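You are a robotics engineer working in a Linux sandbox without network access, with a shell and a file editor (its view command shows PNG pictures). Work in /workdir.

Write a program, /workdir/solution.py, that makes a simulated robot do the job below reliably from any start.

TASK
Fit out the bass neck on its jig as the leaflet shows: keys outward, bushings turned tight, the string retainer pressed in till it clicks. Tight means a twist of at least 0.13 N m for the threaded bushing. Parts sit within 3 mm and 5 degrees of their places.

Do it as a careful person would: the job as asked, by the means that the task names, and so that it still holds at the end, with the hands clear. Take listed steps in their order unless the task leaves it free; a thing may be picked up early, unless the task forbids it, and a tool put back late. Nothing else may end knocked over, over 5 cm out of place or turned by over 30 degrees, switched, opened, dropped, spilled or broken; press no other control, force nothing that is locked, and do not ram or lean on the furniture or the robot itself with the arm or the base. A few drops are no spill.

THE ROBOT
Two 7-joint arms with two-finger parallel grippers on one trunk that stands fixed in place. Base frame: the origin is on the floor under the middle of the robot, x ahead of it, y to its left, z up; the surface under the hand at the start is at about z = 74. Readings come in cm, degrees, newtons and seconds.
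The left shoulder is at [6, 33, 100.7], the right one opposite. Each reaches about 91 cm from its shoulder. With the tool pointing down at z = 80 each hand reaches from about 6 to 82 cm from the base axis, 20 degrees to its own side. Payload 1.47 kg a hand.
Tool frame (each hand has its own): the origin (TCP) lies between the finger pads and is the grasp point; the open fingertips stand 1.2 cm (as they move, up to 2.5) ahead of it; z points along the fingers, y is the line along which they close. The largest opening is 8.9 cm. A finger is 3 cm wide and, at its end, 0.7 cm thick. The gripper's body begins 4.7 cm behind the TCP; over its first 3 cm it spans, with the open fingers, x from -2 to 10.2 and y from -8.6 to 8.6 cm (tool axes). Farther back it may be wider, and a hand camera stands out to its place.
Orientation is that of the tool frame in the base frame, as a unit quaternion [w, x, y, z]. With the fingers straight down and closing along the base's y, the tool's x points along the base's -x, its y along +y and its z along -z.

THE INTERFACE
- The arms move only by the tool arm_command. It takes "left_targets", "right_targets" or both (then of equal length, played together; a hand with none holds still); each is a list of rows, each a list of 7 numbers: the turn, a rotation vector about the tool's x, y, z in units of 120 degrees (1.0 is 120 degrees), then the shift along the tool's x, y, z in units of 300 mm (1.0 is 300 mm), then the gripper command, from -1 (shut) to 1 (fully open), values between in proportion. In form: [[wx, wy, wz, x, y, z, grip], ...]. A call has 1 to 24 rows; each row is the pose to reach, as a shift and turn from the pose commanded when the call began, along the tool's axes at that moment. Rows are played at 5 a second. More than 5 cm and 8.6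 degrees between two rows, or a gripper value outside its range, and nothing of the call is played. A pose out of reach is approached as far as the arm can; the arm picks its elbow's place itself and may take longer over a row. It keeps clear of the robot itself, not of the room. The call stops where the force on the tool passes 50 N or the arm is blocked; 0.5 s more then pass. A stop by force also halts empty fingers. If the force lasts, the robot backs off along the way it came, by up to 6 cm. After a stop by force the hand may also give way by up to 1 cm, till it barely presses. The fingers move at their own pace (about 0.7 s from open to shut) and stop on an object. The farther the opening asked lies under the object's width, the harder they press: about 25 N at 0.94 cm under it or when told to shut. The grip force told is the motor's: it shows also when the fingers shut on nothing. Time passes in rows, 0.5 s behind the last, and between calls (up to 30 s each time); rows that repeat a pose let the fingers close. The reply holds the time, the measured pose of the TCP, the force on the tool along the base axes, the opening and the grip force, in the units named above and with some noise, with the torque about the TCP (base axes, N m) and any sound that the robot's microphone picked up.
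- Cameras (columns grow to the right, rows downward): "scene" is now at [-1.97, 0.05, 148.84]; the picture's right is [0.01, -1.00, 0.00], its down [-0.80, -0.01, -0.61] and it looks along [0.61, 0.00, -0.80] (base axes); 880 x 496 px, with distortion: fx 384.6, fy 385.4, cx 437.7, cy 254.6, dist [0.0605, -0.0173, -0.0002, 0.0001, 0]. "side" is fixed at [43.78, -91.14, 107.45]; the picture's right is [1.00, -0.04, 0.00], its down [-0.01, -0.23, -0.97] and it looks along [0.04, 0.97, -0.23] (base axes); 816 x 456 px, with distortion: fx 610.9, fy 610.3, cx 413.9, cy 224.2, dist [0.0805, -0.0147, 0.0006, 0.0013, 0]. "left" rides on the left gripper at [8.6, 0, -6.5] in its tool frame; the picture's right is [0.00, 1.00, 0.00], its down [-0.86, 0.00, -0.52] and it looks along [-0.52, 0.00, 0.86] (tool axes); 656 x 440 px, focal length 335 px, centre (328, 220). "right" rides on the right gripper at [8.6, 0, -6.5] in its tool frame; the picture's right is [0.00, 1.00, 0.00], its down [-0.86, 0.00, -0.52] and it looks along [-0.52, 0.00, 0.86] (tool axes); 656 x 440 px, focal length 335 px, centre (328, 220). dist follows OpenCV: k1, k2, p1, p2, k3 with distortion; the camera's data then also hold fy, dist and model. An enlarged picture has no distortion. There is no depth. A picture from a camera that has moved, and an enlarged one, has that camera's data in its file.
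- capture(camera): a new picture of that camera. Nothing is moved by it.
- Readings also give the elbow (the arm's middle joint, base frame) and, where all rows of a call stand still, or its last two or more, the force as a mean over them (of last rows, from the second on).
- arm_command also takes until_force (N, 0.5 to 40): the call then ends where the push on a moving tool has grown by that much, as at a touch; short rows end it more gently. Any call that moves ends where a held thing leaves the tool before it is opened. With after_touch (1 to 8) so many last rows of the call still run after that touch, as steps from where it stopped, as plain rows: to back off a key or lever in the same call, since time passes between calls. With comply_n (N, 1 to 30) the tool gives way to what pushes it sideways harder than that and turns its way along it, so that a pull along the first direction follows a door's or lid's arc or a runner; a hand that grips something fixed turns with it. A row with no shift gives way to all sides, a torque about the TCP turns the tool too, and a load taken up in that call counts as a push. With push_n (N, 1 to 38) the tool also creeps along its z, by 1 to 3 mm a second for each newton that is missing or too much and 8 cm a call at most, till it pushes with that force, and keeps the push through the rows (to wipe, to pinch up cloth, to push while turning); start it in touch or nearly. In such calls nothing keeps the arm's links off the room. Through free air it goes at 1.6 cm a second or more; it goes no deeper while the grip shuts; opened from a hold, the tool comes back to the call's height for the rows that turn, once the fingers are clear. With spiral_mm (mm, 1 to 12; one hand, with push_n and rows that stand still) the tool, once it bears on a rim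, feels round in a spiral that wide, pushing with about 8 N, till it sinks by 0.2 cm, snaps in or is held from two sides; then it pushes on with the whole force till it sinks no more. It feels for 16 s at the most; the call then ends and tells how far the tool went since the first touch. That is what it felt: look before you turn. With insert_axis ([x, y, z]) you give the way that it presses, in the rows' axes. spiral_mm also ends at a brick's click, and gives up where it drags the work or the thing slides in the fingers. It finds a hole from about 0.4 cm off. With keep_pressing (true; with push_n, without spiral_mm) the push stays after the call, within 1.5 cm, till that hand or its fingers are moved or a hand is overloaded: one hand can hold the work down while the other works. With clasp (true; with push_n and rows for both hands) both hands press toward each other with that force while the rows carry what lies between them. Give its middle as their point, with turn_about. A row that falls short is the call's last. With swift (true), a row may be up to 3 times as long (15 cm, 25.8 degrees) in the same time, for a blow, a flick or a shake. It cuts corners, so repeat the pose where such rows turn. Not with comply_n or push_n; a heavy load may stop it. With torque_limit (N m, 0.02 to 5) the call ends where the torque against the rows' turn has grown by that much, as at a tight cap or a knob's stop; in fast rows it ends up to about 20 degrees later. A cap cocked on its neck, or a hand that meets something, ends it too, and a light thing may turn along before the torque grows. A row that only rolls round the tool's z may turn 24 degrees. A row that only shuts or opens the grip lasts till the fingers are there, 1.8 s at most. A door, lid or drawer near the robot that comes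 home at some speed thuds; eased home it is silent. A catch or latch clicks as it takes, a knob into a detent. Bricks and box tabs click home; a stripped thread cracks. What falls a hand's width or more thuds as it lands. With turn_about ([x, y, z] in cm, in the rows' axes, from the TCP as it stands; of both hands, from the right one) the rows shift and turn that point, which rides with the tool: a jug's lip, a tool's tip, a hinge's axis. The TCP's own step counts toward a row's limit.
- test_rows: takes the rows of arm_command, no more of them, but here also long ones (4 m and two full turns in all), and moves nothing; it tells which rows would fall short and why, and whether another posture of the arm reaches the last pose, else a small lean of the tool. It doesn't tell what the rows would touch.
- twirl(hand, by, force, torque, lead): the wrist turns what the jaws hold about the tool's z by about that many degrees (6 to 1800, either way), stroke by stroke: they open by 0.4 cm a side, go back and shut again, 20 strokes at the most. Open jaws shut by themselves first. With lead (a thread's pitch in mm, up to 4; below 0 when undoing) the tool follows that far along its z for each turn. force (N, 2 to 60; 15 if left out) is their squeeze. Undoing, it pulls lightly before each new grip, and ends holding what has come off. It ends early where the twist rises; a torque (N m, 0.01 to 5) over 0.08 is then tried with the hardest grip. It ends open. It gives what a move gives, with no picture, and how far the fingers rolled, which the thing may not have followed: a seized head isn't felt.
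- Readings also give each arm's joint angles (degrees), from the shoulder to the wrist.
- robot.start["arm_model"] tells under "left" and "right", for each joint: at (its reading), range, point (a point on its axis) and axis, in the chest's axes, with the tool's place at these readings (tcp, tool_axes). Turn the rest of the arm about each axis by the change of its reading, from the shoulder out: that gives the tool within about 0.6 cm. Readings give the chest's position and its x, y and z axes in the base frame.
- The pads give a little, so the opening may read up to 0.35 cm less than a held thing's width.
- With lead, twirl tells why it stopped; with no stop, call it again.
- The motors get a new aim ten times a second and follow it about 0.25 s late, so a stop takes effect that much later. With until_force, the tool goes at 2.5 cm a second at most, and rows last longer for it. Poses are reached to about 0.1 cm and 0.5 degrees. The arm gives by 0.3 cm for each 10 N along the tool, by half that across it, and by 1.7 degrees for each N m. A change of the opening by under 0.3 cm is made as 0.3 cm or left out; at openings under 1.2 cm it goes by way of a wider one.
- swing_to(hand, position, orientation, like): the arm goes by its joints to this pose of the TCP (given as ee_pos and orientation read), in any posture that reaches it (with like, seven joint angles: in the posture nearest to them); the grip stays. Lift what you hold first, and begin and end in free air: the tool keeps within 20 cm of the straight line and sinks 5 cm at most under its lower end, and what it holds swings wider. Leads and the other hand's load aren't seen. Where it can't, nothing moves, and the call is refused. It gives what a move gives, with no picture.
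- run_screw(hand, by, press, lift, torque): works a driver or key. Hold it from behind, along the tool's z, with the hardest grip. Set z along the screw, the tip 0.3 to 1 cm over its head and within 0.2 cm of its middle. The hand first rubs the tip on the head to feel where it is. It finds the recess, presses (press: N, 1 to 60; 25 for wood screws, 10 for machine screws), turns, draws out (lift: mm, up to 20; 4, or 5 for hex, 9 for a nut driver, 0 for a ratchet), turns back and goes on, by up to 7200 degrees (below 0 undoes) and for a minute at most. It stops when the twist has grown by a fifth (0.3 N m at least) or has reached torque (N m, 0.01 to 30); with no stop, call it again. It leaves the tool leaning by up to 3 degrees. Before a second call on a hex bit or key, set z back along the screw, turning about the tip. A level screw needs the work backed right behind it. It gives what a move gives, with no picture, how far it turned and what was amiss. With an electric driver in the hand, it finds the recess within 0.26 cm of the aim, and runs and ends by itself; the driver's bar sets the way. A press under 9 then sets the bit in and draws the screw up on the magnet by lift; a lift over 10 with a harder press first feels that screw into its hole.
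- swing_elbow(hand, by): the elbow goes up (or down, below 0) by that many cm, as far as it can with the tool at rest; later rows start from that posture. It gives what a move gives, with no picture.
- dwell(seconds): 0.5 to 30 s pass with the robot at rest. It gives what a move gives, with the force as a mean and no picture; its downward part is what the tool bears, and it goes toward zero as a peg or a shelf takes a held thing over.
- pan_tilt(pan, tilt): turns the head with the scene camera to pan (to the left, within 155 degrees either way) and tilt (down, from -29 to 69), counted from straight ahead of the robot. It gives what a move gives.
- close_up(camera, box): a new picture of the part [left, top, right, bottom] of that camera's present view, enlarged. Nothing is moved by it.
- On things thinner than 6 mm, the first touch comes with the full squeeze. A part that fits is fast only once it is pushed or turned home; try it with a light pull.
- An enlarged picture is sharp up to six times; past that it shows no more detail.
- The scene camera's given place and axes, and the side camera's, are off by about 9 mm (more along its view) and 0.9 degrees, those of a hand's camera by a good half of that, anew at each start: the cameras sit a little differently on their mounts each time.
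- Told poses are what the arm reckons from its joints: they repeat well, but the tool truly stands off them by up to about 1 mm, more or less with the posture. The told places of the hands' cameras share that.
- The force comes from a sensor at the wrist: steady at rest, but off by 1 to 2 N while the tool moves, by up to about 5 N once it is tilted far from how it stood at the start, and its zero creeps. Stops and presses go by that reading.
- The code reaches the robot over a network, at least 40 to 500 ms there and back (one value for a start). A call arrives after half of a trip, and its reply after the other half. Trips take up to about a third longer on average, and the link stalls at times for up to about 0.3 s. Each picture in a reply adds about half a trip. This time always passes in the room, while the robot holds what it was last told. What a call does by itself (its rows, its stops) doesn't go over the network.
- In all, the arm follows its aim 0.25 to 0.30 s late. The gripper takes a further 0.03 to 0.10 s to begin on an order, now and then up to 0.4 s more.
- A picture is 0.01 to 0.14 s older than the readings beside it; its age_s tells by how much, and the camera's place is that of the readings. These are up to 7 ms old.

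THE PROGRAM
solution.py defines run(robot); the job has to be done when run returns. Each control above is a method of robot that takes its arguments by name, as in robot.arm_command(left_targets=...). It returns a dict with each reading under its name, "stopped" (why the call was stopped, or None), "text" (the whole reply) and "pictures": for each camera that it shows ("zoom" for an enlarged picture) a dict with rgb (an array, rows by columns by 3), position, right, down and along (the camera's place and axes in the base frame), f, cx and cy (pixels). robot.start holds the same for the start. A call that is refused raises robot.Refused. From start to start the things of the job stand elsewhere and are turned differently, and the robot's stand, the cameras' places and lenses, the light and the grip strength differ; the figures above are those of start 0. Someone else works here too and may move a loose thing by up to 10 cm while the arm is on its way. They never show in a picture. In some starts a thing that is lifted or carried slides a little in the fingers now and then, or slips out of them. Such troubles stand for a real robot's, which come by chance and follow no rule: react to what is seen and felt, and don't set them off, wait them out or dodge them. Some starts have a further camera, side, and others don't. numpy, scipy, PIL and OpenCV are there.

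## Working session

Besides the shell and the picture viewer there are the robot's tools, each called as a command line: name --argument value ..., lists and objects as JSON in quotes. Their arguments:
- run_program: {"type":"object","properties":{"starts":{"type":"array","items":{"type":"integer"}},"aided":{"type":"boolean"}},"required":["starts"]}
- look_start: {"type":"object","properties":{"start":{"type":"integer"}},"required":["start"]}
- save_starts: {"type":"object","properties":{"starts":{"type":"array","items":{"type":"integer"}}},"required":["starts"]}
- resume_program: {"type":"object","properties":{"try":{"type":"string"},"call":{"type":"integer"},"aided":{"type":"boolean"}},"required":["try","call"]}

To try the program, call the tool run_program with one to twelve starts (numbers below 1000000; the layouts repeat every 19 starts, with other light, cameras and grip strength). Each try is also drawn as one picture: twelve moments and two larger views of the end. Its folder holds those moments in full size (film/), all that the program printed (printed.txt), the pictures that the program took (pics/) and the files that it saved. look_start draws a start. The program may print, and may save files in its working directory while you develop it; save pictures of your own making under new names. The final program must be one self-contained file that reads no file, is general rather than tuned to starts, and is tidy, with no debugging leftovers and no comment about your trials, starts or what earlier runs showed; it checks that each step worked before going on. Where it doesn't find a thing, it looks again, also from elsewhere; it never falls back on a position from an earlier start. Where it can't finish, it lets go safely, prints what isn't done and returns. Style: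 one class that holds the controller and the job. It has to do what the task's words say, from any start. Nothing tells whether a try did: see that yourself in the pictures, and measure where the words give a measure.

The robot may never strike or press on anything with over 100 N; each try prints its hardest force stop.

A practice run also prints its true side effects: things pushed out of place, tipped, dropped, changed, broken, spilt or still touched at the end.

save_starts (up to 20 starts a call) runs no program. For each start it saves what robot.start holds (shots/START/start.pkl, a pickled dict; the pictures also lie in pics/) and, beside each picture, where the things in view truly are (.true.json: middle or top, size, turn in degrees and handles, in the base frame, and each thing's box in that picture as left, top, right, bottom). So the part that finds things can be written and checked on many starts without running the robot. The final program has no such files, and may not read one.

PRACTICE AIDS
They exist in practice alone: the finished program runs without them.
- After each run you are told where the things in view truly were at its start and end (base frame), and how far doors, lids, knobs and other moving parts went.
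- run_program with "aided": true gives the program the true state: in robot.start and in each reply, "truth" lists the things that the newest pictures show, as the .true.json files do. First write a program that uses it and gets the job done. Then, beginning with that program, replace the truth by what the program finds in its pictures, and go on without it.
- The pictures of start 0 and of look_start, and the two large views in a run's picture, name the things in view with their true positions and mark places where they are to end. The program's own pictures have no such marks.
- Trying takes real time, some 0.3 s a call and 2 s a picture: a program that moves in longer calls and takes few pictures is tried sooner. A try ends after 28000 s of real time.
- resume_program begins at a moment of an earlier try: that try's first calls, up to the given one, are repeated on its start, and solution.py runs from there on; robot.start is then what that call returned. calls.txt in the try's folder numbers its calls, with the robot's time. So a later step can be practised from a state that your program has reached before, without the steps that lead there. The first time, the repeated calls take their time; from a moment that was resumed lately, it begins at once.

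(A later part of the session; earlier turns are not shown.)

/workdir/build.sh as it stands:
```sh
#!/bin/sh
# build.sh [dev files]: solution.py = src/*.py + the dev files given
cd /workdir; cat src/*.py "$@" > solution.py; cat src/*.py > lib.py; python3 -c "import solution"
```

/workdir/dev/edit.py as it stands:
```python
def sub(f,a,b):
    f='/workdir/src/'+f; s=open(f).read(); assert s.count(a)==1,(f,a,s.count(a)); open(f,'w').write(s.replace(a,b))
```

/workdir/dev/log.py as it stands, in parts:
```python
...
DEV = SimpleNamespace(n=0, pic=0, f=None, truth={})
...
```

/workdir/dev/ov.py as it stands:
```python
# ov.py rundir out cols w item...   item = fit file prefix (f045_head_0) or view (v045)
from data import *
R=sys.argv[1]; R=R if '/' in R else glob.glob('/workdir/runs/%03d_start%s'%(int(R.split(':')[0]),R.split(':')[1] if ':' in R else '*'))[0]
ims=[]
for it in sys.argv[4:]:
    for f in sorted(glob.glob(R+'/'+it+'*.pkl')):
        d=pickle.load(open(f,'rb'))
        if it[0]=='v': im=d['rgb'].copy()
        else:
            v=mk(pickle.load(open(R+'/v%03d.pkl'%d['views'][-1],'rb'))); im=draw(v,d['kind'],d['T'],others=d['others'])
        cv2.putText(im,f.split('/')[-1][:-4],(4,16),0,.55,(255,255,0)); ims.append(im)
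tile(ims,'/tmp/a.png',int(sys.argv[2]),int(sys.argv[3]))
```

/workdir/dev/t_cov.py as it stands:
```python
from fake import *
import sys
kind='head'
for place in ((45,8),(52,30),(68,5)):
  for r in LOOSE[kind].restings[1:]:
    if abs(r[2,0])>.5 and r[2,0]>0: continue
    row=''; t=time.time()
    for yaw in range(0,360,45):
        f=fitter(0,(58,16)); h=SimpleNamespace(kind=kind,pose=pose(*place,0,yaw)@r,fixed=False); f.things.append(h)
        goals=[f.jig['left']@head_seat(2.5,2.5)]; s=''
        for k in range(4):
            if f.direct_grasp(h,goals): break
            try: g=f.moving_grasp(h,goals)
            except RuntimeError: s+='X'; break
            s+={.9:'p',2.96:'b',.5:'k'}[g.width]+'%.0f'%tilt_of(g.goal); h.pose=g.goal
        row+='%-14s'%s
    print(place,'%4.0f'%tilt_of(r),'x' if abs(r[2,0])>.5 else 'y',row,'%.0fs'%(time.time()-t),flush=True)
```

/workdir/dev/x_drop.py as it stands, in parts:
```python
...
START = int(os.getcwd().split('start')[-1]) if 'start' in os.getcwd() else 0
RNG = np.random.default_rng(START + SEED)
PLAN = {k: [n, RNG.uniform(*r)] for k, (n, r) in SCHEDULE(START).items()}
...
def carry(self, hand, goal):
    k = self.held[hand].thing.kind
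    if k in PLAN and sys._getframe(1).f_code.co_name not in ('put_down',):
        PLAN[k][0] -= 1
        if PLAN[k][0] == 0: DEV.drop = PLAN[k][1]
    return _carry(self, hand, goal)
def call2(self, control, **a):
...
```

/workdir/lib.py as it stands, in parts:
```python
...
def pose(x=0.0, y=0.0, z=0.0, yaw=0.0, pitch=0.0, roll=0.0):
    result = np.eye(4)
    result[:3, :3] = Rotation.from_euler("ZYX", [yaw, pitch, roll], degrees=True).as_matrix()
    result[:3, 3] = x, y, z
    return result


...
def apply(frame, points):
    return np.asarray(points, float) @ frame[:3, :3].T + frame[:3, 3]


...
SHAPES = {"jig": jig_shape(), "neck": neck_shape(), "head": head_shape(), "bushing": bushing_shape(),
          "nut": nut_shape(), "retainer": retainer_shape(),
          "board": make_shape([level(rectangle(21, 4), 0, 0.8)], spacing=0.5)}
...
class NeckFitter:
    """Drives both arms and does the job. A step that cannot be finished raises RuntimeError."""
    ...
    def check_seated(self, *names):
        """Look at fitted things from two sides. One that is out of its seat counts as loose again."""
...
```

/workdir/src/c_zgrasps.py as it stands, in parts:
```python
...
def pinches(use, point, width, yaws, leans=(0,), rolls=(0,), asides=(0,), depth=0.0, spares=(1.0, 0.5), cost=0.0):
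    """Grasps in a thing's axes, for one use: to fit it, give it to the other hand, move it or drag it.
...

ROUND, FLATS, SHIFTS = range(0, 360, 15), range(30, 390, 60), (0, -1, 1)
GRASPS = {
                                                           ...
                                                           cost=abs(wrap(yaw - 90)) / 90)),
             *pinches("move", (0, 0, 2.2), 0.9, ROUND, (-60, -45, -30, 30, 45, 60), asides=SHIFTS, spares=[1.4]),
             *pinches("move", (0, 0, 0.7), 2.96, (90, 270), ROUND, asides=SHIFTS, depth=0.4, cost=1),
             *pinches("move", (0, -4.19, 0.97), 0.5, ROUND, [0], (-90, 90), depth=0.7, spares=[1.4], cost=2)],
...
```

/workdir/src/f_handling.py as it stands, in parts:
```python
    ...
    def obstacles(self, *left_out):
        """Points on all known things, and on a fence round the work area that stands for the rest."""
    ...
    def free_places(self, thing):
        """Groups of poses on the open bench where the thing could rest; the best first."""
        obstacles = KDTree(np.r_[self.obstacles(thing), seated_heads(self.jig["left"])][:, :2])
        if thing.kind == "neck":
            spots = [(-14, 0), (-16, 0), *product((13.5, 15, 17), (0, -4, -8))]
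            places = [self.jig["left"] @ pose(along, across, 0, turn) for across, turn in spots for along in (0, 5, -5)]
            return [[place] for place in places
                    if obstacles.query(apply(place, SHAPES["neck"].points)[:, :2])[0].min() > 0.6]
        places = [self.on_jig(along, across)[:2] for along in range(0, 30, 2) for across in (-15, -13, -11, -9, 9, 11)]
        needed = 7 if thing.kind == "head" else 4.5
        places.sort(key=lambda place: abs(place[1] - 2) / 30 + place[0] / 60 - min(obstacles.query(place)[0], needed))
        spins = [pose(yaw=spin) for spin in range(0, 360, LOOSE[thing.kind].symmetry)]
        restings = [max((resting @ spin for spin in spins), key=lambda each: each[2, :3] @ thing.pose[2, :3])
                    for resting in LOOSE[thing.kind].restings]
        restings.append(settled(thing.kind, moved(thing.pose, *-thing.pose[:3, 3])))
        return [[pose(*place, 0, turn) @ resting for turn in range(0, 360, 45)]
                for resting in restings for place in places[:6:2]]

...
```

run_program --starts '[0,2,4,13]' --aided true

```text
start 0: the program ran to its end; ended at 635 s after 275 calls; force stops 0; side effects: none; picture: runs/024_start0/film.png
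truly, at the start (base frame, cm): machine head middle [61.9, 34.4, 76.4], turned -137.0 degrees; machine head middle [63.5, 19.8, 76.4], turned -17.0 degrees; machine head middle [44.7, 5.8, 76.4], turned 143.0 degrees; machine head middle [39.4, 27.0, 76.4], turned -82.0 degrees; bass neck middle [69.1, -11.1, 75.0], turned -92.0 degrees; bone nut middle [46.7, 12.8, 74.6], turned -101.0 degrees; threaded bushing middle [37.8, -20.2, 74.8], turned 78.0 degrees; threaded bushing middle [48.6, -16.7, 74.8], turned -25.0 degrees; threaded bushing middle [47.4, -6.8, 74.8], turned 141.0 degrees; threaded bushing middle [38.5, -2.5, 74.8], turned -157.0 degrees; string retainer middle [50.7, -32.2, 74.8], turned -6.0 degrees; bushing board middle [43.3, -22.5, 74.9], turned -90.0 degrees; power lead middle [47.5, -46.2, 74.2]; power plug middle [58.7, -44.1, 74.5], turned 90.0 degrees; burnt valve middle [45.8, 54.0, 79.2], turned -90.0 degrees
truly, at the end (base frame, cm): machine head middle [61.9, 34.4, 76.4], turned -137.0 degrees; machine head middle [63.5, 19.8, 76.4], turned -17.0 degrees; machine head middle [44.3, 6.1, 76.4], turned 136.0 degrees; machine head middle [41.9, -0.5, 76.4], turned 179.0 degrees; bass neck middle [69.1, -11.1, 75.0], turned -92.0 degrees; bone nut middle [46.7, 12.8, 74.6], turned -101.0 degrees; threaded bushing middle [37.8, -20.2, 74.8], turned 78.0 degrees; threaded bushing middle [48.6, -16.7, 74.8], turned -25.0 degrees; threaded bushing middle [47.4, -6.8, 74.8], turned 141.0 degrees; threaded bushing middle [38.5, -2.5, 74.8], turned -157.0 degrees; string retainer middle [50.7, -32.2, 74.8], turned -6.0 degrees; bushing board middle [43.3, -22.5, 74.9], turned -90.0 degrees; power lead middle [47.5, -46.2, 74.2]; patch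 lead middle [47.3, -54.7, 74.3]; power lead middle [47.5, -63.4, 74.2]; power plug middle [58.7, -44.1, 74.5], turned 90.0 degrees
real 419s TOPPLED 90|UP 2|TOPPLED 90|TOPPLE none 106|TOPPLE none 106|TOPPLED 90|right: the head is not properly in the fingers|UP 1

start 2: the program ran to its end; ended at 348 s after 163 calls; force stops 0; side effects: none; picture: runs/024_start2/film.png
truly, at the start (base frame, cm): machine head middle [38.9, 27.5, 76.4], turned 72.0 degrees; machine head middle [38.8, 17.0, 76.4], turned -132.0 degrees; machine head middle [40.3, 37.7, 76.4], turned 179.0 degrees; machine head middle [43.9, 3.1, 76.4], turned -79.0 degrees; bass neck middle [67.3, 5.9, 75.0], turned 100.0 degrees; bone nut middle [32.2, 16.1, 74.6], turned -3.0 degrees; threaded bushing middle [32.9, -0.8, 74.8], turned 110.0 degrees; threaded bushing middle [42.8, -3.5, 75.7], turned -110.0 degrees; threaded bushing middle [36.6, -17.6, 74.8], turned -109.0 degrees; threaded bushing middle [32.0, 10.2, 74.8], turned 80.0 degrees; string retainer middle [37.2, 4.9, 74.8], turned 154.0 degrees; bushing board middle [41.6, -11.3, 74.9], turned -91.0 degrees; power plug middle [53.7, -34.1, 74.5], turned 90.0 degrees; power lead middle [42.5, -36.2, 74.2]; power plug middle [53.7, -38.3, 74.5], turned 90.0 degrees; burnt valve middle [40.8, 64.0, 79.2], turned -90.0 degrees
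truly, at the end (base frame, cm): machine head middle [38.9, 27.5, 76.4], turned 72.0 degrees; machine head middle [41.8, 15.4, 76.4], turned 135.0 degrees; machine head middle [40.3, 37.7, 76.4], turned 179.0 degrees; machine head middle [43.9, 3.1, 76.4], turned -79.0 degrees; bass neck middle [67.3, 5.9, 75.0], turned 100.0 degrees; bone nut middle [32.2, 16.1, 74.6], turned -3.0 degrees; threaded bushing middle [32.9, -0.8, 74.8], turned 110.0 degrees; threaded bushing middle [42.8, -3.5, 75.7], turned -110.0 degrees; threaded bushing middle [36.6, -17.6, 74.8], turned -109.0 degrees; threaded bushing middle [32.0, 10.2, 74.8], turned 80.0 degrees; string retainer middle [37.2, 4.9, 74.8], turned 154.0 degrees; bushing board middle [41.6, -11.3, 74.9], turned -91.0 degrees; patch lead middle [42.3, -44.8, 74.3]; power lead middle [42.5, -53.4, 74.2]; power lead middle [42.5, -36.2, 74.2]; patch plug middle [54.4, -46.9, 74.6], turned 90.0 degrees
real 213s TOPPLE none 106|TOPPLE none 106|TOPPLED 90|UP 1|TOPPLED 90|UP 1|TOPPLED 90|UP 1

start 4: the program ran to its end; ended at 401 s after 165 calls; force stops 0; side effects: none; picture: runs/024_start4/film.png
truly, at the start (base frame, cm): machine head middle [45.0, 18.5, 76.4], turned 161.0 degrees; machine head middle [59.6, 24.8, 76.4], turned -148.0 degrees; machine head middle [52.4, -2.2, 76.4], turned -95.0 degrees; machine head middle [43.2, -16.5, 76.4], turned -178.0 degrees; bass neck middle [77.1, -2.1, 75.0], turned -96.0 degrees; bone nut middle [67.8, -1.3, 74.6], turned -17.0 degrees; threaded bushing middle [51.8, -10.0, 74.8], turned 148.0 degrees; threaded bushing middle [43.4, -37.1, 74.8], turned 152.0 degrees; threaded bushing middle [45.6, -2.1, 74.8], turned 36.0 degrees;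 threaded bushing middle [66.4, -11.1, 74.8], turned 128.0 degrees; string retainer middle [46.0, -7.7, 74.8], turned -157.0 degrees; bushing board middle [48.3, -27.5, 74.9], turned -90.0 degrees; burnt valve middle [50.8, 49.0, 79.2], turned -90.0 degrees; valve holder middle [50.8, 49.0, 74.9], turned -90.0 degrees
truly, at the end (base frame, cm): machine head middle [45.0, 18.5, 76.4], turned 161.0 degrees; machine head middle [59.6, 24.8, 76.4], turned -148.0 degrees; machine head middle [44.8, 8.7, 76.4], turned -135.0 degrees; machine head middle [43.2, -16.5, 76.4], turned -178.0 degrees; bass neck middle [77.1, -2.1, 75.0], turned -96.0 degrees; bone nut middle [67.8, -1.3, 74.6], turned -17.0 degrees; threaded bushing middle [51.8, -10.0, 74.8], turned 148.0 degrees; threaded bushing middle [43.4, -37.1, 74.8], turned 152.0 degrees; threaded bushing middle [45.6, -2.1, 74.8], turned 36.0 degrees; threaded bushing middle [66.4, -11.1, 74.8], turned 128.0 degrees; string retainer middle [46.0, -7.7, 74.8], turned -157.0 degrees; bushing board middle [48.3, -27.5, 74.9], turned -90.0 degrees; power lead middle [52.5, -51.2, 74.2]; patch lead middle [52.3, -59.7, 74.3]; power lead middle [52.5, -68.4, 74.2]; power plug middle [63.7, -49.1, 74.5], turned 90.0 degrees
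real 242s TOPPLED 90|UP 1|TOPPLED 90|UP 1|TOPPLED 90|UP 1|TOPPLE none 106|TOPPLE none 106

start 13: the program ran to its end; ended at 567 s after 227 calls; force stops 0; side effects: none; picture: runs/024_start13/film.png
truly, at the start (base frame, cm): machine head middle [52.5, 47.1, 76.4], turned -61.0 degrees; machine head middle [47.5, 21.4, 76.4], turned -115.0 degrees; machine head middle [54.1, 3.8, 76.4], turned -88.0 degrees; machine head middle [72.5, -4.0, 76.4], turned 175.0 degrees; bass neck middle [74.3, 26.0, 75.0], turned -93.0 degrees; bone nut middle [60.2, 38.2, 74.6], turned 61.0 degrees; threaded bushing middle [43.8, -19.2, 74.8], turned 93.0 degrees; threaded bushing middle [54.1, -15.5, 74.8], turned 158.0 degrees; threaded bushing middle [47.5, 13.0, 74.8], turned 14.0 degrees; threaded bushing middle [64.8, -19.6, 74.8], turned -168.0 degrees; string retainer middle [55.0, -22.7, 74.8], turned -106.0 degrees; bushing board middle [48.3, -12.5, 74.9], turned -90.0 degrees; power lead middle [52.5, -36.2, 74.2]; power plug middle [63.7, -34.1, 74.5], turned 90.0 degrees; patch lead middle [52.3, -44.7, 74.3]; power plug middle [63.7, -38.3, 74.5], turned 90.0 degrees
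truly, at the end (base frame, cm): machine head middle [52.5, 47.1, 76.4], turned -61.0 degrees; machine head middle [46.2, 24.2, 76.4], turned 180.0 degrees; machine head middle [54.1, 3.8, 76.4], turned -88.0 degrees; machine head middle [72.5, -4.0, 76.4], turned 175.0 degrees; bass neck middle [74.3, 26.0, 75.0], turned -93.0 degrees; bone nut middle [60.2, 38.2, 74.6], turned 61.0 degrees; threaded bushing middle [43.8, -19.2, 74.8], turned 93.0 degrees; threaded bushing middle [54.1, -15.5, 74.8], turned 158.0 degrees; threaded bushing middle [47.5, 13.0, 74.8], turned 14.0 degrees; threaded bushing middle [64.8, -19.6, 74.8], turned -168.0 degrees; string retainer middle [55.0, -22.7, 74.8], turned -106.0 degrees; bushing board middle [48.3, -12.5, 74.9], turned -90.0 degrees; patch lead middle [52.3, -44.7, 74.3]; power lead middle [52.5, -53.4, 74.2]; power lead middle [52.5, -36.2, 74.2]; patch plug middle [64.5, -46.9, 74.6], turned 90.0 degrees
real 582s TOPPLE none 106|TOPPLED 90|UP 1|TOPPLED 90|UP 1|TOPPLED 90|right: the head is not properly in the fingers|UP 3|TOPPLE none 106
```

```bash
cd /workdir && ./lg 24:0 TOPPLED 150 | grep -v "fit_anyhow\|best inspect\|fit inspect" | head -75; ./lg 24:13 . 150 | grep -B8 -A3 "left the tool"
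```

```text
TOPPLED 90
 now [47.39 0.07 75.49] tilt 90
 plan head move left w 0.9 o 2.3 lean 30 roll 0 to [47.32 -0.01 74. ] tilt 0 0.6s
 plan head move left w 0.9 o 2.3 lean 30 roll 0 to [47.32 -0.01 74. ] tilt 0 0.6s
 fit take head [63] sup 0.84 ev 38 [47.29 0.03 75.49] yaw -130.7 tilt 90 d [ 0 -0.08 0.06 -0.15 0 0. ]
#64 126s move<take l n=2 {'uf': 5} [44.29 -3.42 77.72] yaw 49.4 tilt 29.8 w 2.29 F [0.6, 0.7, -0.4] 
#65 128s grip<take l n=2 [44.28 -3.42 77.73] yaw 49.4 tilt 29.8 w 0.87 F [0.5, 0.5, -0.2] 
#66 130s move<take l n=5 [44.27 -4.16 78.89] yaw 49.4 tilt 29.8 w 0.87 F [0.2, 1.1, -1.3] 
#67 134s move<carry l n=18 [48.8 1.47 80.44] yaw 45.0 tilt 59.8 w 0.87 F [-1.9, -0.6, 1.2] 
#68 135s move<lower l n=2 [48.8 1.49 80.11] yaw 45.0 tilt 59.8 w 0.87 F [-1.7, -0.5, 1.2] 
#69 137s move<lower l n=9 {'uf': 4} [48.87 1.51 79.67] yaw 44.9 tilt 59.8 w 0.93 F [-1.6, -0.7, 2.3] r5 TOUCH
 -> lower 1.089
#70 138s grip<release l n=2 [48.86 1.51 79.66] yaw 45.0 tilt 60.1 w 1.91 F [-1.8, -0.7, 1.6] 
 best fit_loosely head [73, 75, 77] sup 0.87 ev 110 [46.93 0.3 74.2 ] yaw -133.6 tilt 11 d [ 0.06 -0.5 0.2 -11.44 -0.25 1.42]
 best fit_loosely head [73, 75, 77] sup 0.87 ev 109 [46.92 0.3 74.2 ] yaw -133.6 tilt 11 d [-0.6 0 0 -0.01 0 0 ]
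 now [46.92 0.3 74.2 ] tilt 11
 plan head move right w 0.9 o 2.3 lean 9 roll -0 to [47.32 -0.01 74. ] tilt 0 0.8s
 plan head move right w 0.9 o 2.3 lean 9 roll -0 to [47.32 -0.01 74. ] tilt 0 0.7s
 fit take head [85] sup 0.88 ev 37 [46.92 0.31 74.2 ] yaw -133.6 tilt 11 d [-0.01 -0.02 0 0 -0.03 0.14]
#86 185s move<take r n=2 {'uf': 5} [47.09 0.16 79.36] yaw -43.6 tilt 8.5 w 2.29 F [-0.7, 0.1, 0.4] 
#87 186s grip<take r n=2 [47.1 0.16 79.38] yaw -43.6 tilt 8.5 w 0.87 F [-0.7, 0.1, 0.8] 
#88 188s move<take r n=6 [48.3 -0.52 80.62] yaw -43.6 tilt 8.5 w 0.87 F [-0.4, 0.1, -0.7] 
#89 190s move<carry r n=6 [46.71 0.54 80.96] yaw -44.8 tilt 19.9 w 0.87 F [-0.7, 0.5, 0.2] 
#90 191s move<lower r n=2 [46.71 0.55 80.68] yaw -44.8 tilt 19.9 w 0.87 F [-0.8, 0.4, -0.1] 
#91 193s move<lower r n=9 {'uf': 4} [46.78 0.55 79.87] yaw -44.7 tilt 20.0 w 0.87 F [-0.6, 0.2, 1.2] r6 TOUCH
 -> lower 0.683
#92 194s grip<release r n=2 [46.78 0.55 79.87] yaw -44.7 tilt 20.0 w 1.88 F [-0.8, 0.2, 0.5] 
 now [47.93 -0.49 74. ] tilt 0
UP 2
 plan head move left w 0.9 o 2.3 lean 30 roll 0 to [43.33 -2.02 75.49] tilt 90 0.2s
 plan head move left w 0.9 o 2.3 lean 30 roll 0 to [43.33 -2.02 75.49] tilt 90 0.1s
 fit take head [105] sup 0.76 ev 26 [47.8 -0.67 74. ] yaw -131.6 tilt 0 d [0.19 0.01 0 0. 0 0.23]
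#106 224s move<take l n=3 {'uf': 5} [46.99 -1.61 79.02] yaw 48.4 tilt 30.0 w 2.32 F [0.7, 1.2, -0.4] 
#107 225s grip<take l n=2 [46.98 -1.61 79.01] yaw 48.4 tilt 30.0 w 0.87 F [0.5, 1.3, -0.5] 
#108 227s move<take l n=5 [47.58 -1.32 80.31] yaw 48.4 tilt 30.0 w 0.87 F [0.1, 0.9, -1.3] 
#109 231s move<carry l n=18 [47.05 1.31 78.52] yaw 41.6 tilt 59.9 w 0.87 F [-1.9, -0.5, 1.3] 
#110 232s move<lower l n=2 [47.07 1.27 78.25] yaw 41.6 tilt 59.9 w 0.87 F [-1.7, -0.5, 1.3] 
#111 235s move<lower l n=9 {'uf': 4} [47.08 1.27 76.89] yaw 41.6 tilt 59.9 w 0.87 F [-1.4, -0.7, 1.3] r8 TOUCH
 -> lower 0.141
#112 236s grip<release l n=2 [47.08 1.27 76.89] yaw 41.6 tilt 59.9 w 1.88 F [-1.7, -0.5, 1.8] 
TOPPLED 90
 now [43.22 -2.14 75.49] tilt 90
 plan head move left w 0.9 o 2.3 lean 30 roll 0 to [47.32 -0.01 74. ] tilt 0 1.0s
 plan head move left w 0.9 o 2.3 lean 30 roll 0 to [47.32 -0.01 74. ] tilt 0 0.7s
 fit take head [124] sup 0.86 ev 37 [43.27 -2.05 75.49] yaw -138.6 tilt 90 d [ 0 -0.03 0.09 -0.07 0 0 ]
#125 266s move<take l n=2 {'uf': 5} [46.72 0.93 77.66] yaw -138.6 tilt 30.0 w 2.29 F [-0.8, 0.0, 0.6] 
#126 268s grip<take l n=2 [46.72 0.94 77.67] yaw -138.6 tilt 30.0 w 0.87 F [-0.8, -0.4, 0.6] 
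#127 269s move<take l n=3 [46.78 0.92 78.84] yaw -138.6 tilt 30.0 w 0.87 F [-0.9, 0.1, -0.3] 
#128 273s move<carry l n=18 [45.89 -1.52 80.38] yaw -135.2 tilt 60.0 w 0.87 F [0.4, 2.0, -0.9] 
#129 274s move<lower l n=2 [45.81 -1.54 80.06] yaw -135.2 tilt 60.0 w 0.87 F [0.5, 1.8, -1.0] 
#130 276s move<lower l n=9 {'uf': 4} [45.89 -1.6 79.19] yaw -135.1 tilt 60.1 w 0.93 F [0.1, 2.0, 0.4] r6 TOUCH
 -> lower 0.62
#131 278s grip<release l n=2 [45.79 -1.59 79.2 ] yaw -135.2 tilt 60.0 w 1.91 F [0.3, 1.9, -0.4] 
 best fit_loosely head [134, 136, 138] sup 0.83 ev 98 [46.98 0.28 74.09] yaw -135.7 tilt 8 d [ 0.04 -0.45 0.09 -7.67 -0.03 -0.73]
 best fit_loosely head [134, 136, 138] sup 0.83 ev 97 [46.98 0.28 74.1 ] yaw -135.7 tilt 8 d [-0.6 0 0. 0 0 0 ]
 now [46.98 0.28 74.1 ] tilt 8
 plan head move right w 0.9 o 2.3 lean 8 roll -0 to [47.32 -0.01 74. ] tilt 0 0.6s
 plan head move right w 0.9 o 2.3 lean 8 roll -0 to [47.32 -0.01 74. ] tilt 0 0.5s
 fit take head [146] sup 0.90 ev 41 [46.98 0.25 74.1 ] yaw -135.7 tilt 8 d [ 0.02 0.05 0.01 0 -0.03 0.23]
#147 320s move<take r n=2 {'uf': 5} [47.47 -0.22 78.94] yaw -45.5 tilt 7.8 w 2.29 F [-0.5, -0.3, -0.6] 
#148 322s grip<take r n=2 [47.48 -0.22 78.95] yaw -45.5 tilt 7.8 w 0.87 F [-0.5, -0.1, -0.4] 
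#149 323s move<take r n=6 [48.73 -0.88 80.13] yaw -45.5 tilt 7.8 w 0.87 F [-0.5, 0.0, -1.6] 
#150 326s move<carry r n=7 [47.27 -0.03 80.66] yaw -45.0 tilt 0.1 w 0.87 F [-0.4, -0.3, -1.1] 
#151 327s move<lower r n=2 [47.29 -0.03 80.4 ] yaw -45.0 tilt 0.1 w 0.87 F [-0.4, -0.3, -1.1] 
#152 329s move<lower r n=9 {'uf': 4} [47.4 -0.02 78.98] yaw -45.0 tilt 0.1 w 0.87 F [-0.1, 0.1, 0.6] r8 TOUCH
 -> lower 0.088
#153 330s grip<release r n=2 [47.4 -0.03 78.98] yaw -45.0 tilt 0.1 w 1.88 F [-0.5, -0.1, -0.2] 
 best fit_loosely head [157, 159, 161] sup 0.84 ev 103 [47.12 0.26 74.1 ] yaw -134.6 tilt 7 d [-0.05 -0.33 0.1 -7.49 -0.14 0.44]
 best fit_loosely head [157, 159, 161] sup 0.85 ev 104 [47.12 0.27 74.1 ] yaw -134.6 tilt 7 d [-0.6 0 0 0 0 0 ]
 now [47.12 0.27 74.1 ] tilt 7
 plan head move right w 0.9 o 2.3 lean 7 roll -0 to [47.32 -0.01 74. ] tilt 0 1.2s
 plan head move right w 0.9 o 2.3 lean 7 roll -0 to [47.32 -0.01 74. ] tilt 0 0.6s
 fit take head [169] sup 0.90 ev 41 [47.09 0.23 74.1 ] yaw -134.5 tilt 7 d [ 0.04 0 0 0 -0.03 0.21]
#170 377s move<take r n=3 {'uf': 5} [47.54 -0.15 79. ] yaw -44.6 tilt 7.6 w 2.29 F [-0.4, -0.4, -0.6] 
#171 379s grip<take r n=2 [47.55 -0.15 79.01] yaw -44.6 tilt 7.6 w 0.87 F [-0.5, -0.5, -0.9] 
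 best inspect head [140, 142] sup 0.77 ev 57 [48.19 20.01 75.49] yaw 57.8 tilt 90 d [0 0.05 -0.01 -0.02 0 0 ]
 now [48.19 20.01 75.49] tilt 90
 plan head move left w 0.9 o 2.3 lean 45 roll -0 to [46.23 21.99 74. ] tilt 0 0.6s
 best inspect head [144, 146] sup 0.76 ev 54 [48.19 20. 75.49] yaw 57.8 tilt 90 d [ 0 0 0.01 0.01 0 0. ]
 plan head move left w 0.9 o 2.3 lean 45 roll -0 to [46.23 21.99 74. ] tilt 0 0.5s
 fit take head [149] sup 0.80 ev 27 [48.22 19.99 75.49] yaw 58.2 tilt 90 d [ 0 -0.04 0 0.38 0 0. ]
#150 360s move<take l n=3 {'uf': 5} [45.69 15.9 77.26] yaw -121.9 tilt 45.1 w 2.27 F [-0.1, -0.1, -0.2] 
#151 361s grip<take l n=2 [45.69 15.84 77.3 ] yaw -121.6 tilt 45.2 w 0.88 F [-0.1, 0.0, 0.2] 
#152 363s move<take l n=3 [45.67 15.81 78.55] yaw -121.6 tilt 45.1 w 0.00 F [-0.3, -0.1, -0.2] r3 the held thing left the tool
right: the head is not properly in the fingers
#153 364s grip<release l n=2 [45.67 15.81 78.55] yaw -121.8 tilt 45.1 w 1.00 F [-0.2, -0.4, 0.1] 
== survey () call 154
```

```bash
cd /workdir/dev && cat > e.py <<'EOF'
from edit import sub
sub('c_zgrasps.py','''             *pinches("move", (0, 0, 2.2), 0.9, ROUND, (-60, -45, -30, 30, 45, 60), asides=SHIFTS, spares=[1.4]),
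''','''             *(grasp for depth in (0.65, 0.35)
               for grasp in pinches("move", (0, 0, 3.25), 0.9, ROUND, STEEP, depth=depth, spares=[1.4], cost=-depth)),
             *pinches("move", (0, 0, 2.2), 0.9, ROUND, STEEP, asides=SHIFTS, spares=[1.4], cost=1),
''')
sub('c_zgrasps.py','''ROUND, FLATS, SHIFTS = range(0, 360, 15), range(30, 390, 60), (0, -1, 1)''','''ROUND, FLATS, STEEP, SHIFTS = range(0, 360, 15), range(30, 390, 60), (-60, -45, -30, 30, 45, 60), (0, -1, 1)''')
sub('f_handling.py','''        if thing.kind == "neck":
            spots = [(-14, 0), (-16, 0), *product((13.5, 15, 17), (0, -4, -8))]
            places = [self.jig["left"] @ pose(along, across, 0, turn) for across, turn in spots for along in (0, 5, -5)]
            return [[place] for place in places
                    if obstacles.query(apply(place, SHAPES["neck"].points)[:, :2])[0].min() > 0.6]
''','''
        def is_free(place):
            return obstacles.query(apply(place, SHAPES[thing.kind].points)[:, :2])[0].min() > 0.6

        if thing.kind == "neck":
            spots = [(-14, 0), (-16, 0), *product((13.5, 15, 17), (0, -4, -8))]
            places = [self.jig["left"] @ pose(along, across, 0, turn) for across, turn in spots for along in (0, 5, -5)]
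            return [[place] for place in filter(is_free, places)]
''')
sub('f_handling.py','''        return [[pose(*place, 0, turn) @ resting for turn in range(0, 360, 45)]
''','''        return [list(filter(is_free, (pose(*place, 0, turn) @ resting for turn in range(0, 360, 45))))
''')
EOF
python3 e.py && cd .. && cat > dev/s1.py <<'EOF'
SEED = 100
def SCHEDULE(s):
    return dict(head=(1 + s % 2, (.35, 1)))
SKIP = ('neck', 'nut', 'retainer', *(f'{w} {n}' for w in ('bushing', 'tightening') for n in (1, 2, 3, 4)))
TRIES = 6
AGAIN = 2
EOF
python3 - <<'EOF'
s=open('/workdir/dev/x_drop.py').read()
s=s.replace("        if PLAN[k][0] == 0: DEV.drop = PLAN[k][1]","        if PLAN[k][0] == 0:\n            DEV.drop = PLAN[k][1]; PLAN[k] = [AGAIN, RNG.uniform(*SCHEDULE(START)[k][1])]")
open('/workdir/dev/x_drop.py','w').write(s)
EOF
./build.sh dev/log.py dev/s1.py dev/x_drop.py; cd dev; timeout 500 python3 t_cov.py 2>&1 | grep -v 140 | head -8
```

```text
(45, 8)   90 x p0            p0            p0            p0            p0            p0            p0            p0             8s
(45, 8)  106 x k90p0         k90p0         k90p0         p90p0         k90p0         p90p0         k90p0         p90p0          21s
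(45, 8)   90 y p0            p0            p0            p0            p0            p0            p0            p0             6s
(45, 8)  102 y k90p0         b90p0         b90p0         k90p0         k90p0         k90p0         k90p0         k90p0          20s
(52, 30)   90 x p0            p0            p0            p0            p0            p0            p0            p0             8s
(52, 30)  106 x k90p0         k90p0         k90p0         k90p0         p90p0         k90p0         p90p0         k90p0          22s
(52, 30)   90 y p0            p0            p0            p0            p0            p0            p0            p0             7s
(52, 30)  102 y k90p0         k90p0         k90p0         b90p0         k90p0         k90p0         k90p0         k90p0          24s
```

```bash
cd /workdir && cat >> dev/x_drop.py <<'EOF'
if 'neck' in SKIP:
    _steps2 = NeckFitter.steps
    NeckFitter.steps = lambda self: {**_steps2(self), 'check': lambda: (self.check_seated(*(f'head {n}' for n in range(1, 5))), self.fitted['jig'])[1]}
EOF
./build.sh dev/log.py dev/s1.py dev/x_drop.py
```

```text
(no output)
```

run_program --starts '[2,5,6,10,14,17]' --aided true

```text
start 2: the program ran to its end; ended at 1023 s after 390 calls; force stops 0; side effects: none; picture: runs/025_start2/film.png
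truly, at the start (base frame, cm): machine head middle [38.9, 27.5, 76.4], turned 72.0 degrees; machine head middle [38.8, 17.0, 76.4], turned -132.0 degrees; machine head middle [40.3, 37.7, 76.4], turned 179.0 degrees; machine head middle [43.9, 3.1, 76.4], turned -79.0 degrees; bass neck middle [67.3, 5.9, 75.0], turned 100.0 degrees; bone nut middle [32.2, 16.1, 74.6], turned -3.0 degrees; threaded bushing middle [32.9, -0.8, 74.8], turned 110.0 degrees; threaded bushing middle [42.8, -3.5, 75.7], turned -110.0 degrees; threaded bushing middle [36.6, -17.6, 74.8], turned -109.0 degrees; threaded bushing middle [32.0, 10.2, 74.8], turned 80.0 degrees; string retainer middle [37.2, 4.9, 74.8], turned 154.0 degrees; bushing board middle [41.6, -11.3, 74.9], turned -91.0 degrees; power plug middle [53.7, -34.1, 74.5], turned 90.0 degrees; power lead middle [42.5, -36.2, 74.2]; power plug middle [53.7, -38.3, 74.5], turned 90.0 degrees; burnt valve middle [40.8, 64.0, 79.2], turned -90.0 degrees
truly, at the end (base frame, cm): machine head middle [55.9, 28.5, 77.6], turned 90.0 degrees; machine head middle [46.7, 28.5, 77.6], turned -90.0 degrees; machine head middle [55.9, 23.5, 77.6], turned 90.0 degrees; machine head middle [46.7, 23.5, 77.6], turned -90.0 degrees; bass neck middle [67.3, 5.9, 75.0], turned 100.0 degrees; bone nut middle [32.2, 16.1, 74.6], turned -3.0 degrees; threaded bushing middle [32.9, -0.8, 74.8], turned 110.0 degrees; threaded bushing middle [42.8, -3.5, 75.7], turned -110.0 degrees; threaded bushing middle [36.6, -17.6, 74.8], turned -109.0 degrees; threaded bushing middle [32.0, 10.2, 74.8], turned 80.0 degrees; string retainer middle [37.2, 4.9, 74.8], turned 154.0 degrees; patch lead middle [42.3, -44.8, 74.3]; power lead middle [42.5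, -53.4, 74.2]; power lead middle [42.5, -36.2, 74.2]; burnt valve middle [40.8, 64.0, 79.2], turned -90.0 degrees; valve holder middle [40.8, 64.0, 74.9], turned -90.0 degrees
real 4122s head 1: the head is not properly in the fingers|head 2: the head is not properly in the fingers|head 2: the head is not properly in the fingers|head 2: the head is not properly in the fingers|head 3: the head is not properly in the fingers|head 4: the head is not properly in the fingers|The neck is fitted out.

start 5: the program ran to its end; ended at 628 s after 246 calls; force stops 0; side effects: none; picture: runs/025_start5/film.png
truly, at the start (base frame, cm): machine head middle [50.3, -6.4, 76.4], turned 18.0 degrees; machine head middle [41.4, 14.9, 76.4], turned 116.0 degrees; machine head middle [63.1, -4.6, 76.4], turned 156.0 degrees; machine head middle [48.7, 7.3, 76.4], turned -71.0 degrees; bass neck middle [74.6, 8.4, 75.0], turned 96.0 degrees; bone nut middle [40.2, 5.5, 74.6], turned -152.0 degrees; threaded bushing middle [38.3, -6.3, 74.8], turned -3.0 degrees; threaded bushing middle [63.7, -24.2, 74.8], turned -96.0 degrees; threaded bushing middle [38.2, -31.6, 74.8], turned 101.0 degrees; threaded bushing middle [58.2, -33.3, 74.8], turned 30.0 degrees; string retainer middle [36.9, -17.7, 74.8], turned 126.0 degrees; bushing board middle [43.3, -22.5, 74.9], turned -90.0 degrees; power lead middle [47.5, -46.2, 74.2]; power plug middle [58.7, -44.1, 74.5], turned 90.0 degrees; power plug middle [58.7, -48.3, 74.5], turned 90.0 degrees; patch lead middle [47.3, -54.7, 74.3]
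truly, at the end (base frame, cm): machine head middle [51.7, 13.5, 77.6], turned -90.0 degrees; machine head middle [60.9, 18.5, 77.6], turned 90.0 degrees; machine head middle [60.9, 13.5, 77.6], turned 90.0 degrees; machine head middle [51.7, 18.5, 77.6], turned -89.0 degrees; bass neck middle [74.6, 8.4, 75.0], turned 96.0 degrees; bone nut middle [40.2, 5.5, 74.6], turned -152.0 degrees; threaded bushing middle [38.3, -6.3, 74.8], turned -3.0 degrees; threaded bushing middle [63.7, -24.2, 74.8], turned -96.0 degrees; threaded bushing middle [38.2, -31.6, 74.8], turned 101.0 degrees; threaded bushing middle [58.2, -33.3, 74.8], turned 30.0 degrees; string retainer middle [36.9, -17.7, 74.8], turned 126.0 degrees; burnt valve middle [45.8, 54.0, 79.2], turned -90.0 degrees; power lead middle [47.5, -46.2, 74.2]; valve holder middle [45.8, 54.0, 74.9], turned -90.0 degrees; patch lead middle [47.3, -54.7, 74.3]; power lead middle [47.5, -63.4, 74.2]
real 3318s head 2: the head is not properly in the fingers|head 3: the head is not properly in the fingers|head 4: the head is not properly in the fingers|The neck is fitted out.

start 6: the program ran to its end; ended at 892 s after 329 calls; force stops 0; side effects: none; picture: runs/025_start6/film.png
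truly, at the start (base frame, cm): machine head middle [39.8, 15.6, 76.4], turned 24.0 degrees; machine head middle [47.5, 23.6, 76.4], turned -69.0 degrees; machine head middle [44.8, 31.4, 76.4], turned -106.0 degrees; machine head middle [48.6, -7.2, 76.4], turned 128.0 degrees; bass neck middle [74.7, -3.5, 75.0], turned -85.0 degrees; bone nut middle [37.7, -26.1, 74.6], turned -132.0 degrees; threaded bushing middle [43.0, -1.1, 74.8], turned -83.0 degrees; threaded bushing middle [36.1, -38.3, 74.8], turned -58.0 degrees; threaded bushing middle [40.8, -9.1, 74.8], turned 153.0 degrees; threaded bushing middle [48.6, 4.5, 74.8], turned -39.0 degrees; string retainer middle [63.7, -24.4, 74.8], turned -166.0 degrees; bushing board middle [43.3, -27.5, 74.9], turned -90.0 degrees; burnt valve middle [45.8, 49.0, 79.2], turned -90.0 degrees; valve holder middle [45.8, 49.0, 74.9], turned -90.0 degrees
truly, at the end (base frame, cm): machine head middle [60.9, 13.5, 77.6], turned 90.0 degrees; machine head middle [51.7, 13.6, 77.6], turned -91.0 degrees; machine head middle [51.7, 8.5, 77.6], turned -90.0 degrees; machine head middle [60.9, 8.5, 77.6], turned 90.0 degrees; bass neck middle [74.7, -3.5, 75.0], turned -85.0 degrees; bone nut middle [37.7, -26.1, 74.6], turned -132.0 degrees; threaded bushing middle [43.0, -1.1, 74.8], turned -83.0 degrees; threaded bushing middle [36.1, -38.3, 74.8], turned -58.0 degrees; threaded bushing middle [40.8, -9.1, 74.8], turned 153.0 degrees; threaded bushing middle [48.6, 4.5, 74.8], turned -39.0 degrees; string retainer middle [63.7, -24.4, 74.8], turned -166.0 degrees; burnt valve middle [45.8, 49.0, 79.2], turned -90.0 degrees; valve holder middle [45.8, 49.0, 74.9], turned -90.0 degrees; power lead middle [47.5, -51.2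, 74.2]; bushing board middle [43.3, -27.5, 74.9], turned -90.0 degrees; patch lead middle [47.3, -59.7, 74.3]
real 3487s head 1: the head is not properly in the fingers|head 2: the head is not properly in the fingers|head 2: the head is not properly in the fingers|head 2: the head is not properly in the fingers|head 3: the head is not properly in the fingers|head 4: the head is not properly in the fingers|The neck is fitted out.

start 10: the program ran to its end; ended at 969 s after 330 calls; force stops 0; side effects: none; picture: runs/025_start10/film.png
truly, at the start (base frame, cm): machine head middle [49.2, 39.4, 76.4], turned 155.0 degrees; machine head middle [39.4, 30.3, 76.4], turned 45.0 degrees; machine head middle [38.6, 23.2, 76.4], turned 91.0 degrees; machine head middle [34.2, 15.3, 76.4], turned -164.0 degrees; bass neck middle [67.3, 11.4, 75.0], turned -95.0 degrees; bone nut middle [37.2, 5.7, 74.6], turned 72.0 degrees; threaded bushing middle [31.9, 27.2, 74.8], turned -92.0 degrees; threaded bushing middle [58.1, 14.7, 74.8], turned -67.0 degrees; threaded bushing middle [49.5, -21.7, 74.8], turned 160.0 degrees; threaded bushing middle [41.0, 11.0, 74.8], turned 89.0 degrees; string retainer middle [46.5, -3.5, 75.0], turned -157.0 degrees; bushing board middle [38.3, -12.5, 74.9], turned -90.0 degrees; burnt valve middle [40.8, 64.0, 79.2], turned -90.0 degrees; power lead middle [42.5, -36.2, 74.2]; power plug middle [53.7, -34.1, 74.5], turned 90.0 degrees
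truly, at the end (base frame, cm): machine head middle [55.9, 28.5, 77.6], turned 90.0 degrees; machine head middle [46.7, 28.5, 77.6], turned -90.0 degrees; machine head middle [55.9, 23.5, 77.6], turned 90.0 degrees; machine head middle [46.7, 23.5, 77.6], turned -90.0 degrees; bass neck middle [67.3, 11.4, 75.0], turned -95.0 degrees; bone nut middle [37.2, 5.7, 74.6], turned 72.0 degrees; threaded bushing middle [31.9, 27.2, 74.8], turned -92.0 degrees; threaded bushing middle [58.1, 14.7, 74.8], turned -67.0 degrees; threaded bushing middle [49.5, -21.7, 74.8], turned 160.0 degrees; threaded bushing middle [41.0, 11.0, 74.8], turned 89.0 degrees; string retainer middle [46.5, -3.5, 75.0], turned -157.0 degrees; patch lead middle [42.3, -44.8, 74.3]; power lead middle [42.5, -53.4, 74.2]; power lead middle [42.5, -36.2, 74.2]; burnt valve middle [40.8, 64.0, 79.2], turned -90.0 degrees; valve holder middle [40.8, 64.0, 74.9], turned -90.0 degrees
real 3824s head 1: the head is not properly in the fingers|head 2: the head is not properly in the fingers|head 3: the head is not properly in the fingers|head 3: the head is not properly in the fingers|head 4: the head has moved|head 4: the head is not properly in the fingers|The neck is fitted out.

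start 14: the program ran to its end; ended at 860 s after 326 calls; force stops 0; side effects: none; picture: runs/025_start14/film.png
truly, at the start (base frame, cm): machine head middle [58.3, 37.5, 76.4], turned 147.0 degrees; machine head middle [49.9, -6.2, 76.4], turned -158.0 degrees; machine head middle [48.6, 24.3, 76.4], turned -74.0 degrees; machine head middle [67.4, 32.0, 76.4], turned 143.0 degrees; bass neck middle [76.1, -2.8, 75.0], turned -83.0 degrees; bone nut middle [53.0, -26.0, 74.6], turned 177.0 degrees; threaded bushing middle [57.9, -34.5, 74.8], turned 21.0 degrees; threaded bushing middle [43.7, -17.0, 74.8], turned 20.0 degrees; threaded bushing middle [54.6, 5.5, 74.8], turned 169.0 degrees; threaded bushing middle [41.5, -25.3, 74.8], turned -155.0 degrees; string retainer middle [52.8, 9.3, 74.8], turned -13.0 degrees; bushing board middle [48.3, -22.5, 74.9], turned -90.0 degrees; burnt valve middle [50.8, 54.0, 79.2], turned -90.0 degrees; valve holder middle [50.8, 54.0, 74.9], turned -90.0 degrees; scrap tray middle [65.3, 50.5, 75.5], turned -90.0 degrees; power lead middle [52.5, -46.2, 74.2]
truly, at the end (base frame, cm): machine head middle [65.9, 13.5, 77.6], turned 90.0 degrees; machine head middle [56.7, 13.5, 77.6], turned -90.0 degrees; machine head middle [56.7, 18.5, 77.6], turned -89.0 degrees; machine head middle [65.9, 18.5, 77.6], turned 90.0 degrees; bass neck middle [76.1, -2.8, 75.0], turned -83.0 degrees; bone nut middle [53.0, -26.0, 74.6], turned 177.0 degrees; threaded bushing middle [57.9, -34.5, 74.8], turned 21.0 degrees; threaded bushing middle [43.7, -17.0, 74.8], turned 20.0 degrees; threaded bushing middle [54.6, 5.5, 74.8], turned 169.0 degrees; threaded bushing middle [41.5, -25.3, 74.8],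 turned -155.0 degrees; string retainer middle [52.8, 9.1, 74.8], turned -103.0 degrees; burnt valve middle [50.8, 54.0, 79.2], turned -90.0 degrees; valve holder middle [50.8, 54.0, 74.9], turned -90.0 degrees; power lead middle [52.5, -46.2, 74.2]; patch lead middle [52.3, -54.8, 74.3]; power lead middle [52.5, -63.4, 74.2]
real 3491s head 1: the head is not properly in the fingers|head 2: the head is not properly in the fingers|head 3: the head is not properly in the fingers|head 4: the head is not properly in the fingers|The neck is fitted out.

start 17: the program ran to its end; ended at 505 s after 216 calls; force stops 0; side effects: none; picture: runs/025_start17/film.png
truly, at the start (base frame, cm): machine head middle [38.0, 17.6, 76.4], turned -2.0 degrees; machine head middle [38.0, 33.4, 76.4], turned 74.0 degrees; machine head middle [51.6, 28.1, 76.4], turned 69.0 degrees; machine head middle [36.6, -2.9, 76.4], turned 59.0 degrees; bass neck middle [62.7, 11.3, 75.0], turned -87.0 degrees; bone nut middle [42.0, 11.5, 74.6], turned 15.0 degrees; threaded bushing middle [59.5, -16.8, 74.8], turned 60.0 degrees; threaded bushing middle [45.3, -25.3, 74.8], turned 136.0 degrees; threaded bushing middle [61.7, -28.0, 74.8], turned 135.0 degrees; threaded bushing middle [44.6, 3.4, 74.8], turned -99.0 degrees; string retainer middle [32.1, -26.4, 74.8], turned 47.0 degrees; bushing board middle [38.3, -22.5, 74.9], turned -90.0 degrees; power lead middle [42.5, -46.2, 74.2]; power plug middle [53.7, -44.1, 74.5], turned 90.0 degrees; power plug middle [53.7, -48.3, 74.5], turned 90.0 degrees
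truly, at the end (base frame, cm): machine head middle [55.9, 13.5, 77.6], turned 90.0 degrees; machine head middle [46.7, 18.5, 77.6], turned -90.0 degrees; machine head middle [55.9, 18.5, 77.6], turned 90.0 degrees; machine head middle [46.7, 13.6, 77.6], turned -90.0 degrees; bass neck middle [62.7, 11.3, 75.0], turned -87.0 degrees; bone nut middle [41.9, 11.7, 74.6], turned 14.0 degrees; threaded bushing middle [59.5, -16.8, 74.8], turned 60.0 degrees; threaded bushing middle [45.3, -25.3, 74.8], turned 136.0 degrees; threaded bushing middle [61.7, -28.0, 74.8], turned 135.0 degrees; threaded bushing middle [44.6, 3.4, 74.8], turned -99.0 degrees; string retainer middle [32.1, -26.4, 74.8], turned 47.0 degrees; burnt valve middle [40.8, 54.0, 79.2], turned -90.0 degrees; power lead middle [42.5, -46.2, 74.2]; valve holder middle [40.8, 54.0, 74.9], turned -90.0 degrees; patch lead middle [42.3, -54.7, 74.3]; power lead middle [42.5, -63.4, 74.2]
real 1684s head 2: the head is not properly in the fingers|head 3: the head is not properly in the fingers|head 4: the head is not properly in the fingers|The neck is fitted out.
```

```bash
cd /workdir && ./lg 23:9 "DROPPED bush" 150 | grep -v fit_anyhow | head -20; cd dev; python3 ov.py 23:9 3 520 $(ls ../runs/023_start9/f*bushing* | tail -1 | sed 's/.*\/f\([0-9]*\)_.*/\1/' | awk '{printf "v%03d v%03d v%03d", $1-4,$1-2,$1}'); grep -h "DROPPED" ../runs/025*/log.txt | python3 -c "
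import sys,re,ast
for l in sys.stdin:
    L=ast.literal_eval(l[l.index('[('):]); print([(x[1][2],x[3]) for x in L if x[3] or x[1][2] not in (76.4,77.6)],end=' ')"
```

```text
 DROPPED bushing at [48.76 8.45 88.22] [('thread', [48.8, 13.5, 78.6], 90.0, 0), ('thread', [58.7, -36.2, 74.8], -169.0, 0), ('thread', [44.8, 6.5, 75
bushing 3: the bushing is not properly in the fingers
#293 568s call2<grip l n=2 [48.76 8.45 88.22] yaw 179.7 tilt 0.2 w 0.99 F [-0.4, -0.5, -0.3] 
== start_bushing (3,) call 293
== survey () call 293
 things [('board', [38.2, -27.6], 90), ('bushing', [58.7, -36.1], 10), ('bushing', [44.7, 6.4], 30), ('nut', [45.3, -20.3], 20), ('retainer', [41.8, -
bushing 3: neither hand can get at the bushing
== start_bushing (3,) call 304
== survey () call 304
 things [('board', [38.2, -27.6], 90), ('bushing', [58.7, -36.1], 10), ('bushing', [44.7, 6.4], 30), ('nut', [45.3, -20.3], 20), ('retainer', [41.8, -
bushing 3: neither hand can get at the bushing
== start_bushing (3,) call 316
== survey () call 316
 things [('board', [38.2, -27.6], 90), ('bushing', [58.7, -36.1], 10), ('bushing', [44.7, 6.4], 30), ('nut', [45.3, -20.3], 20), ('retainer', [41.8, -
bushing 3: neither hand can get at the bushing
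Not done: bushing 3
[(77.5, 10)] [(78.0, 0)] [(76.9, 22)] [(76.9, 24)] [(77.2, 32)] [(77.3, 90)] [(76.9, 23)] [(77.6, 14)] [(77.6, 14)] [] [] [(77.0, 11)] [(76.3, 104)] [(78.0, 0)] [(76.7, 19)] [] [(77.5, 16)] [(76.7, 18)] [(77.5, 10)] [(76.9, 10)] [] [(78.0, 0)] [] 
```

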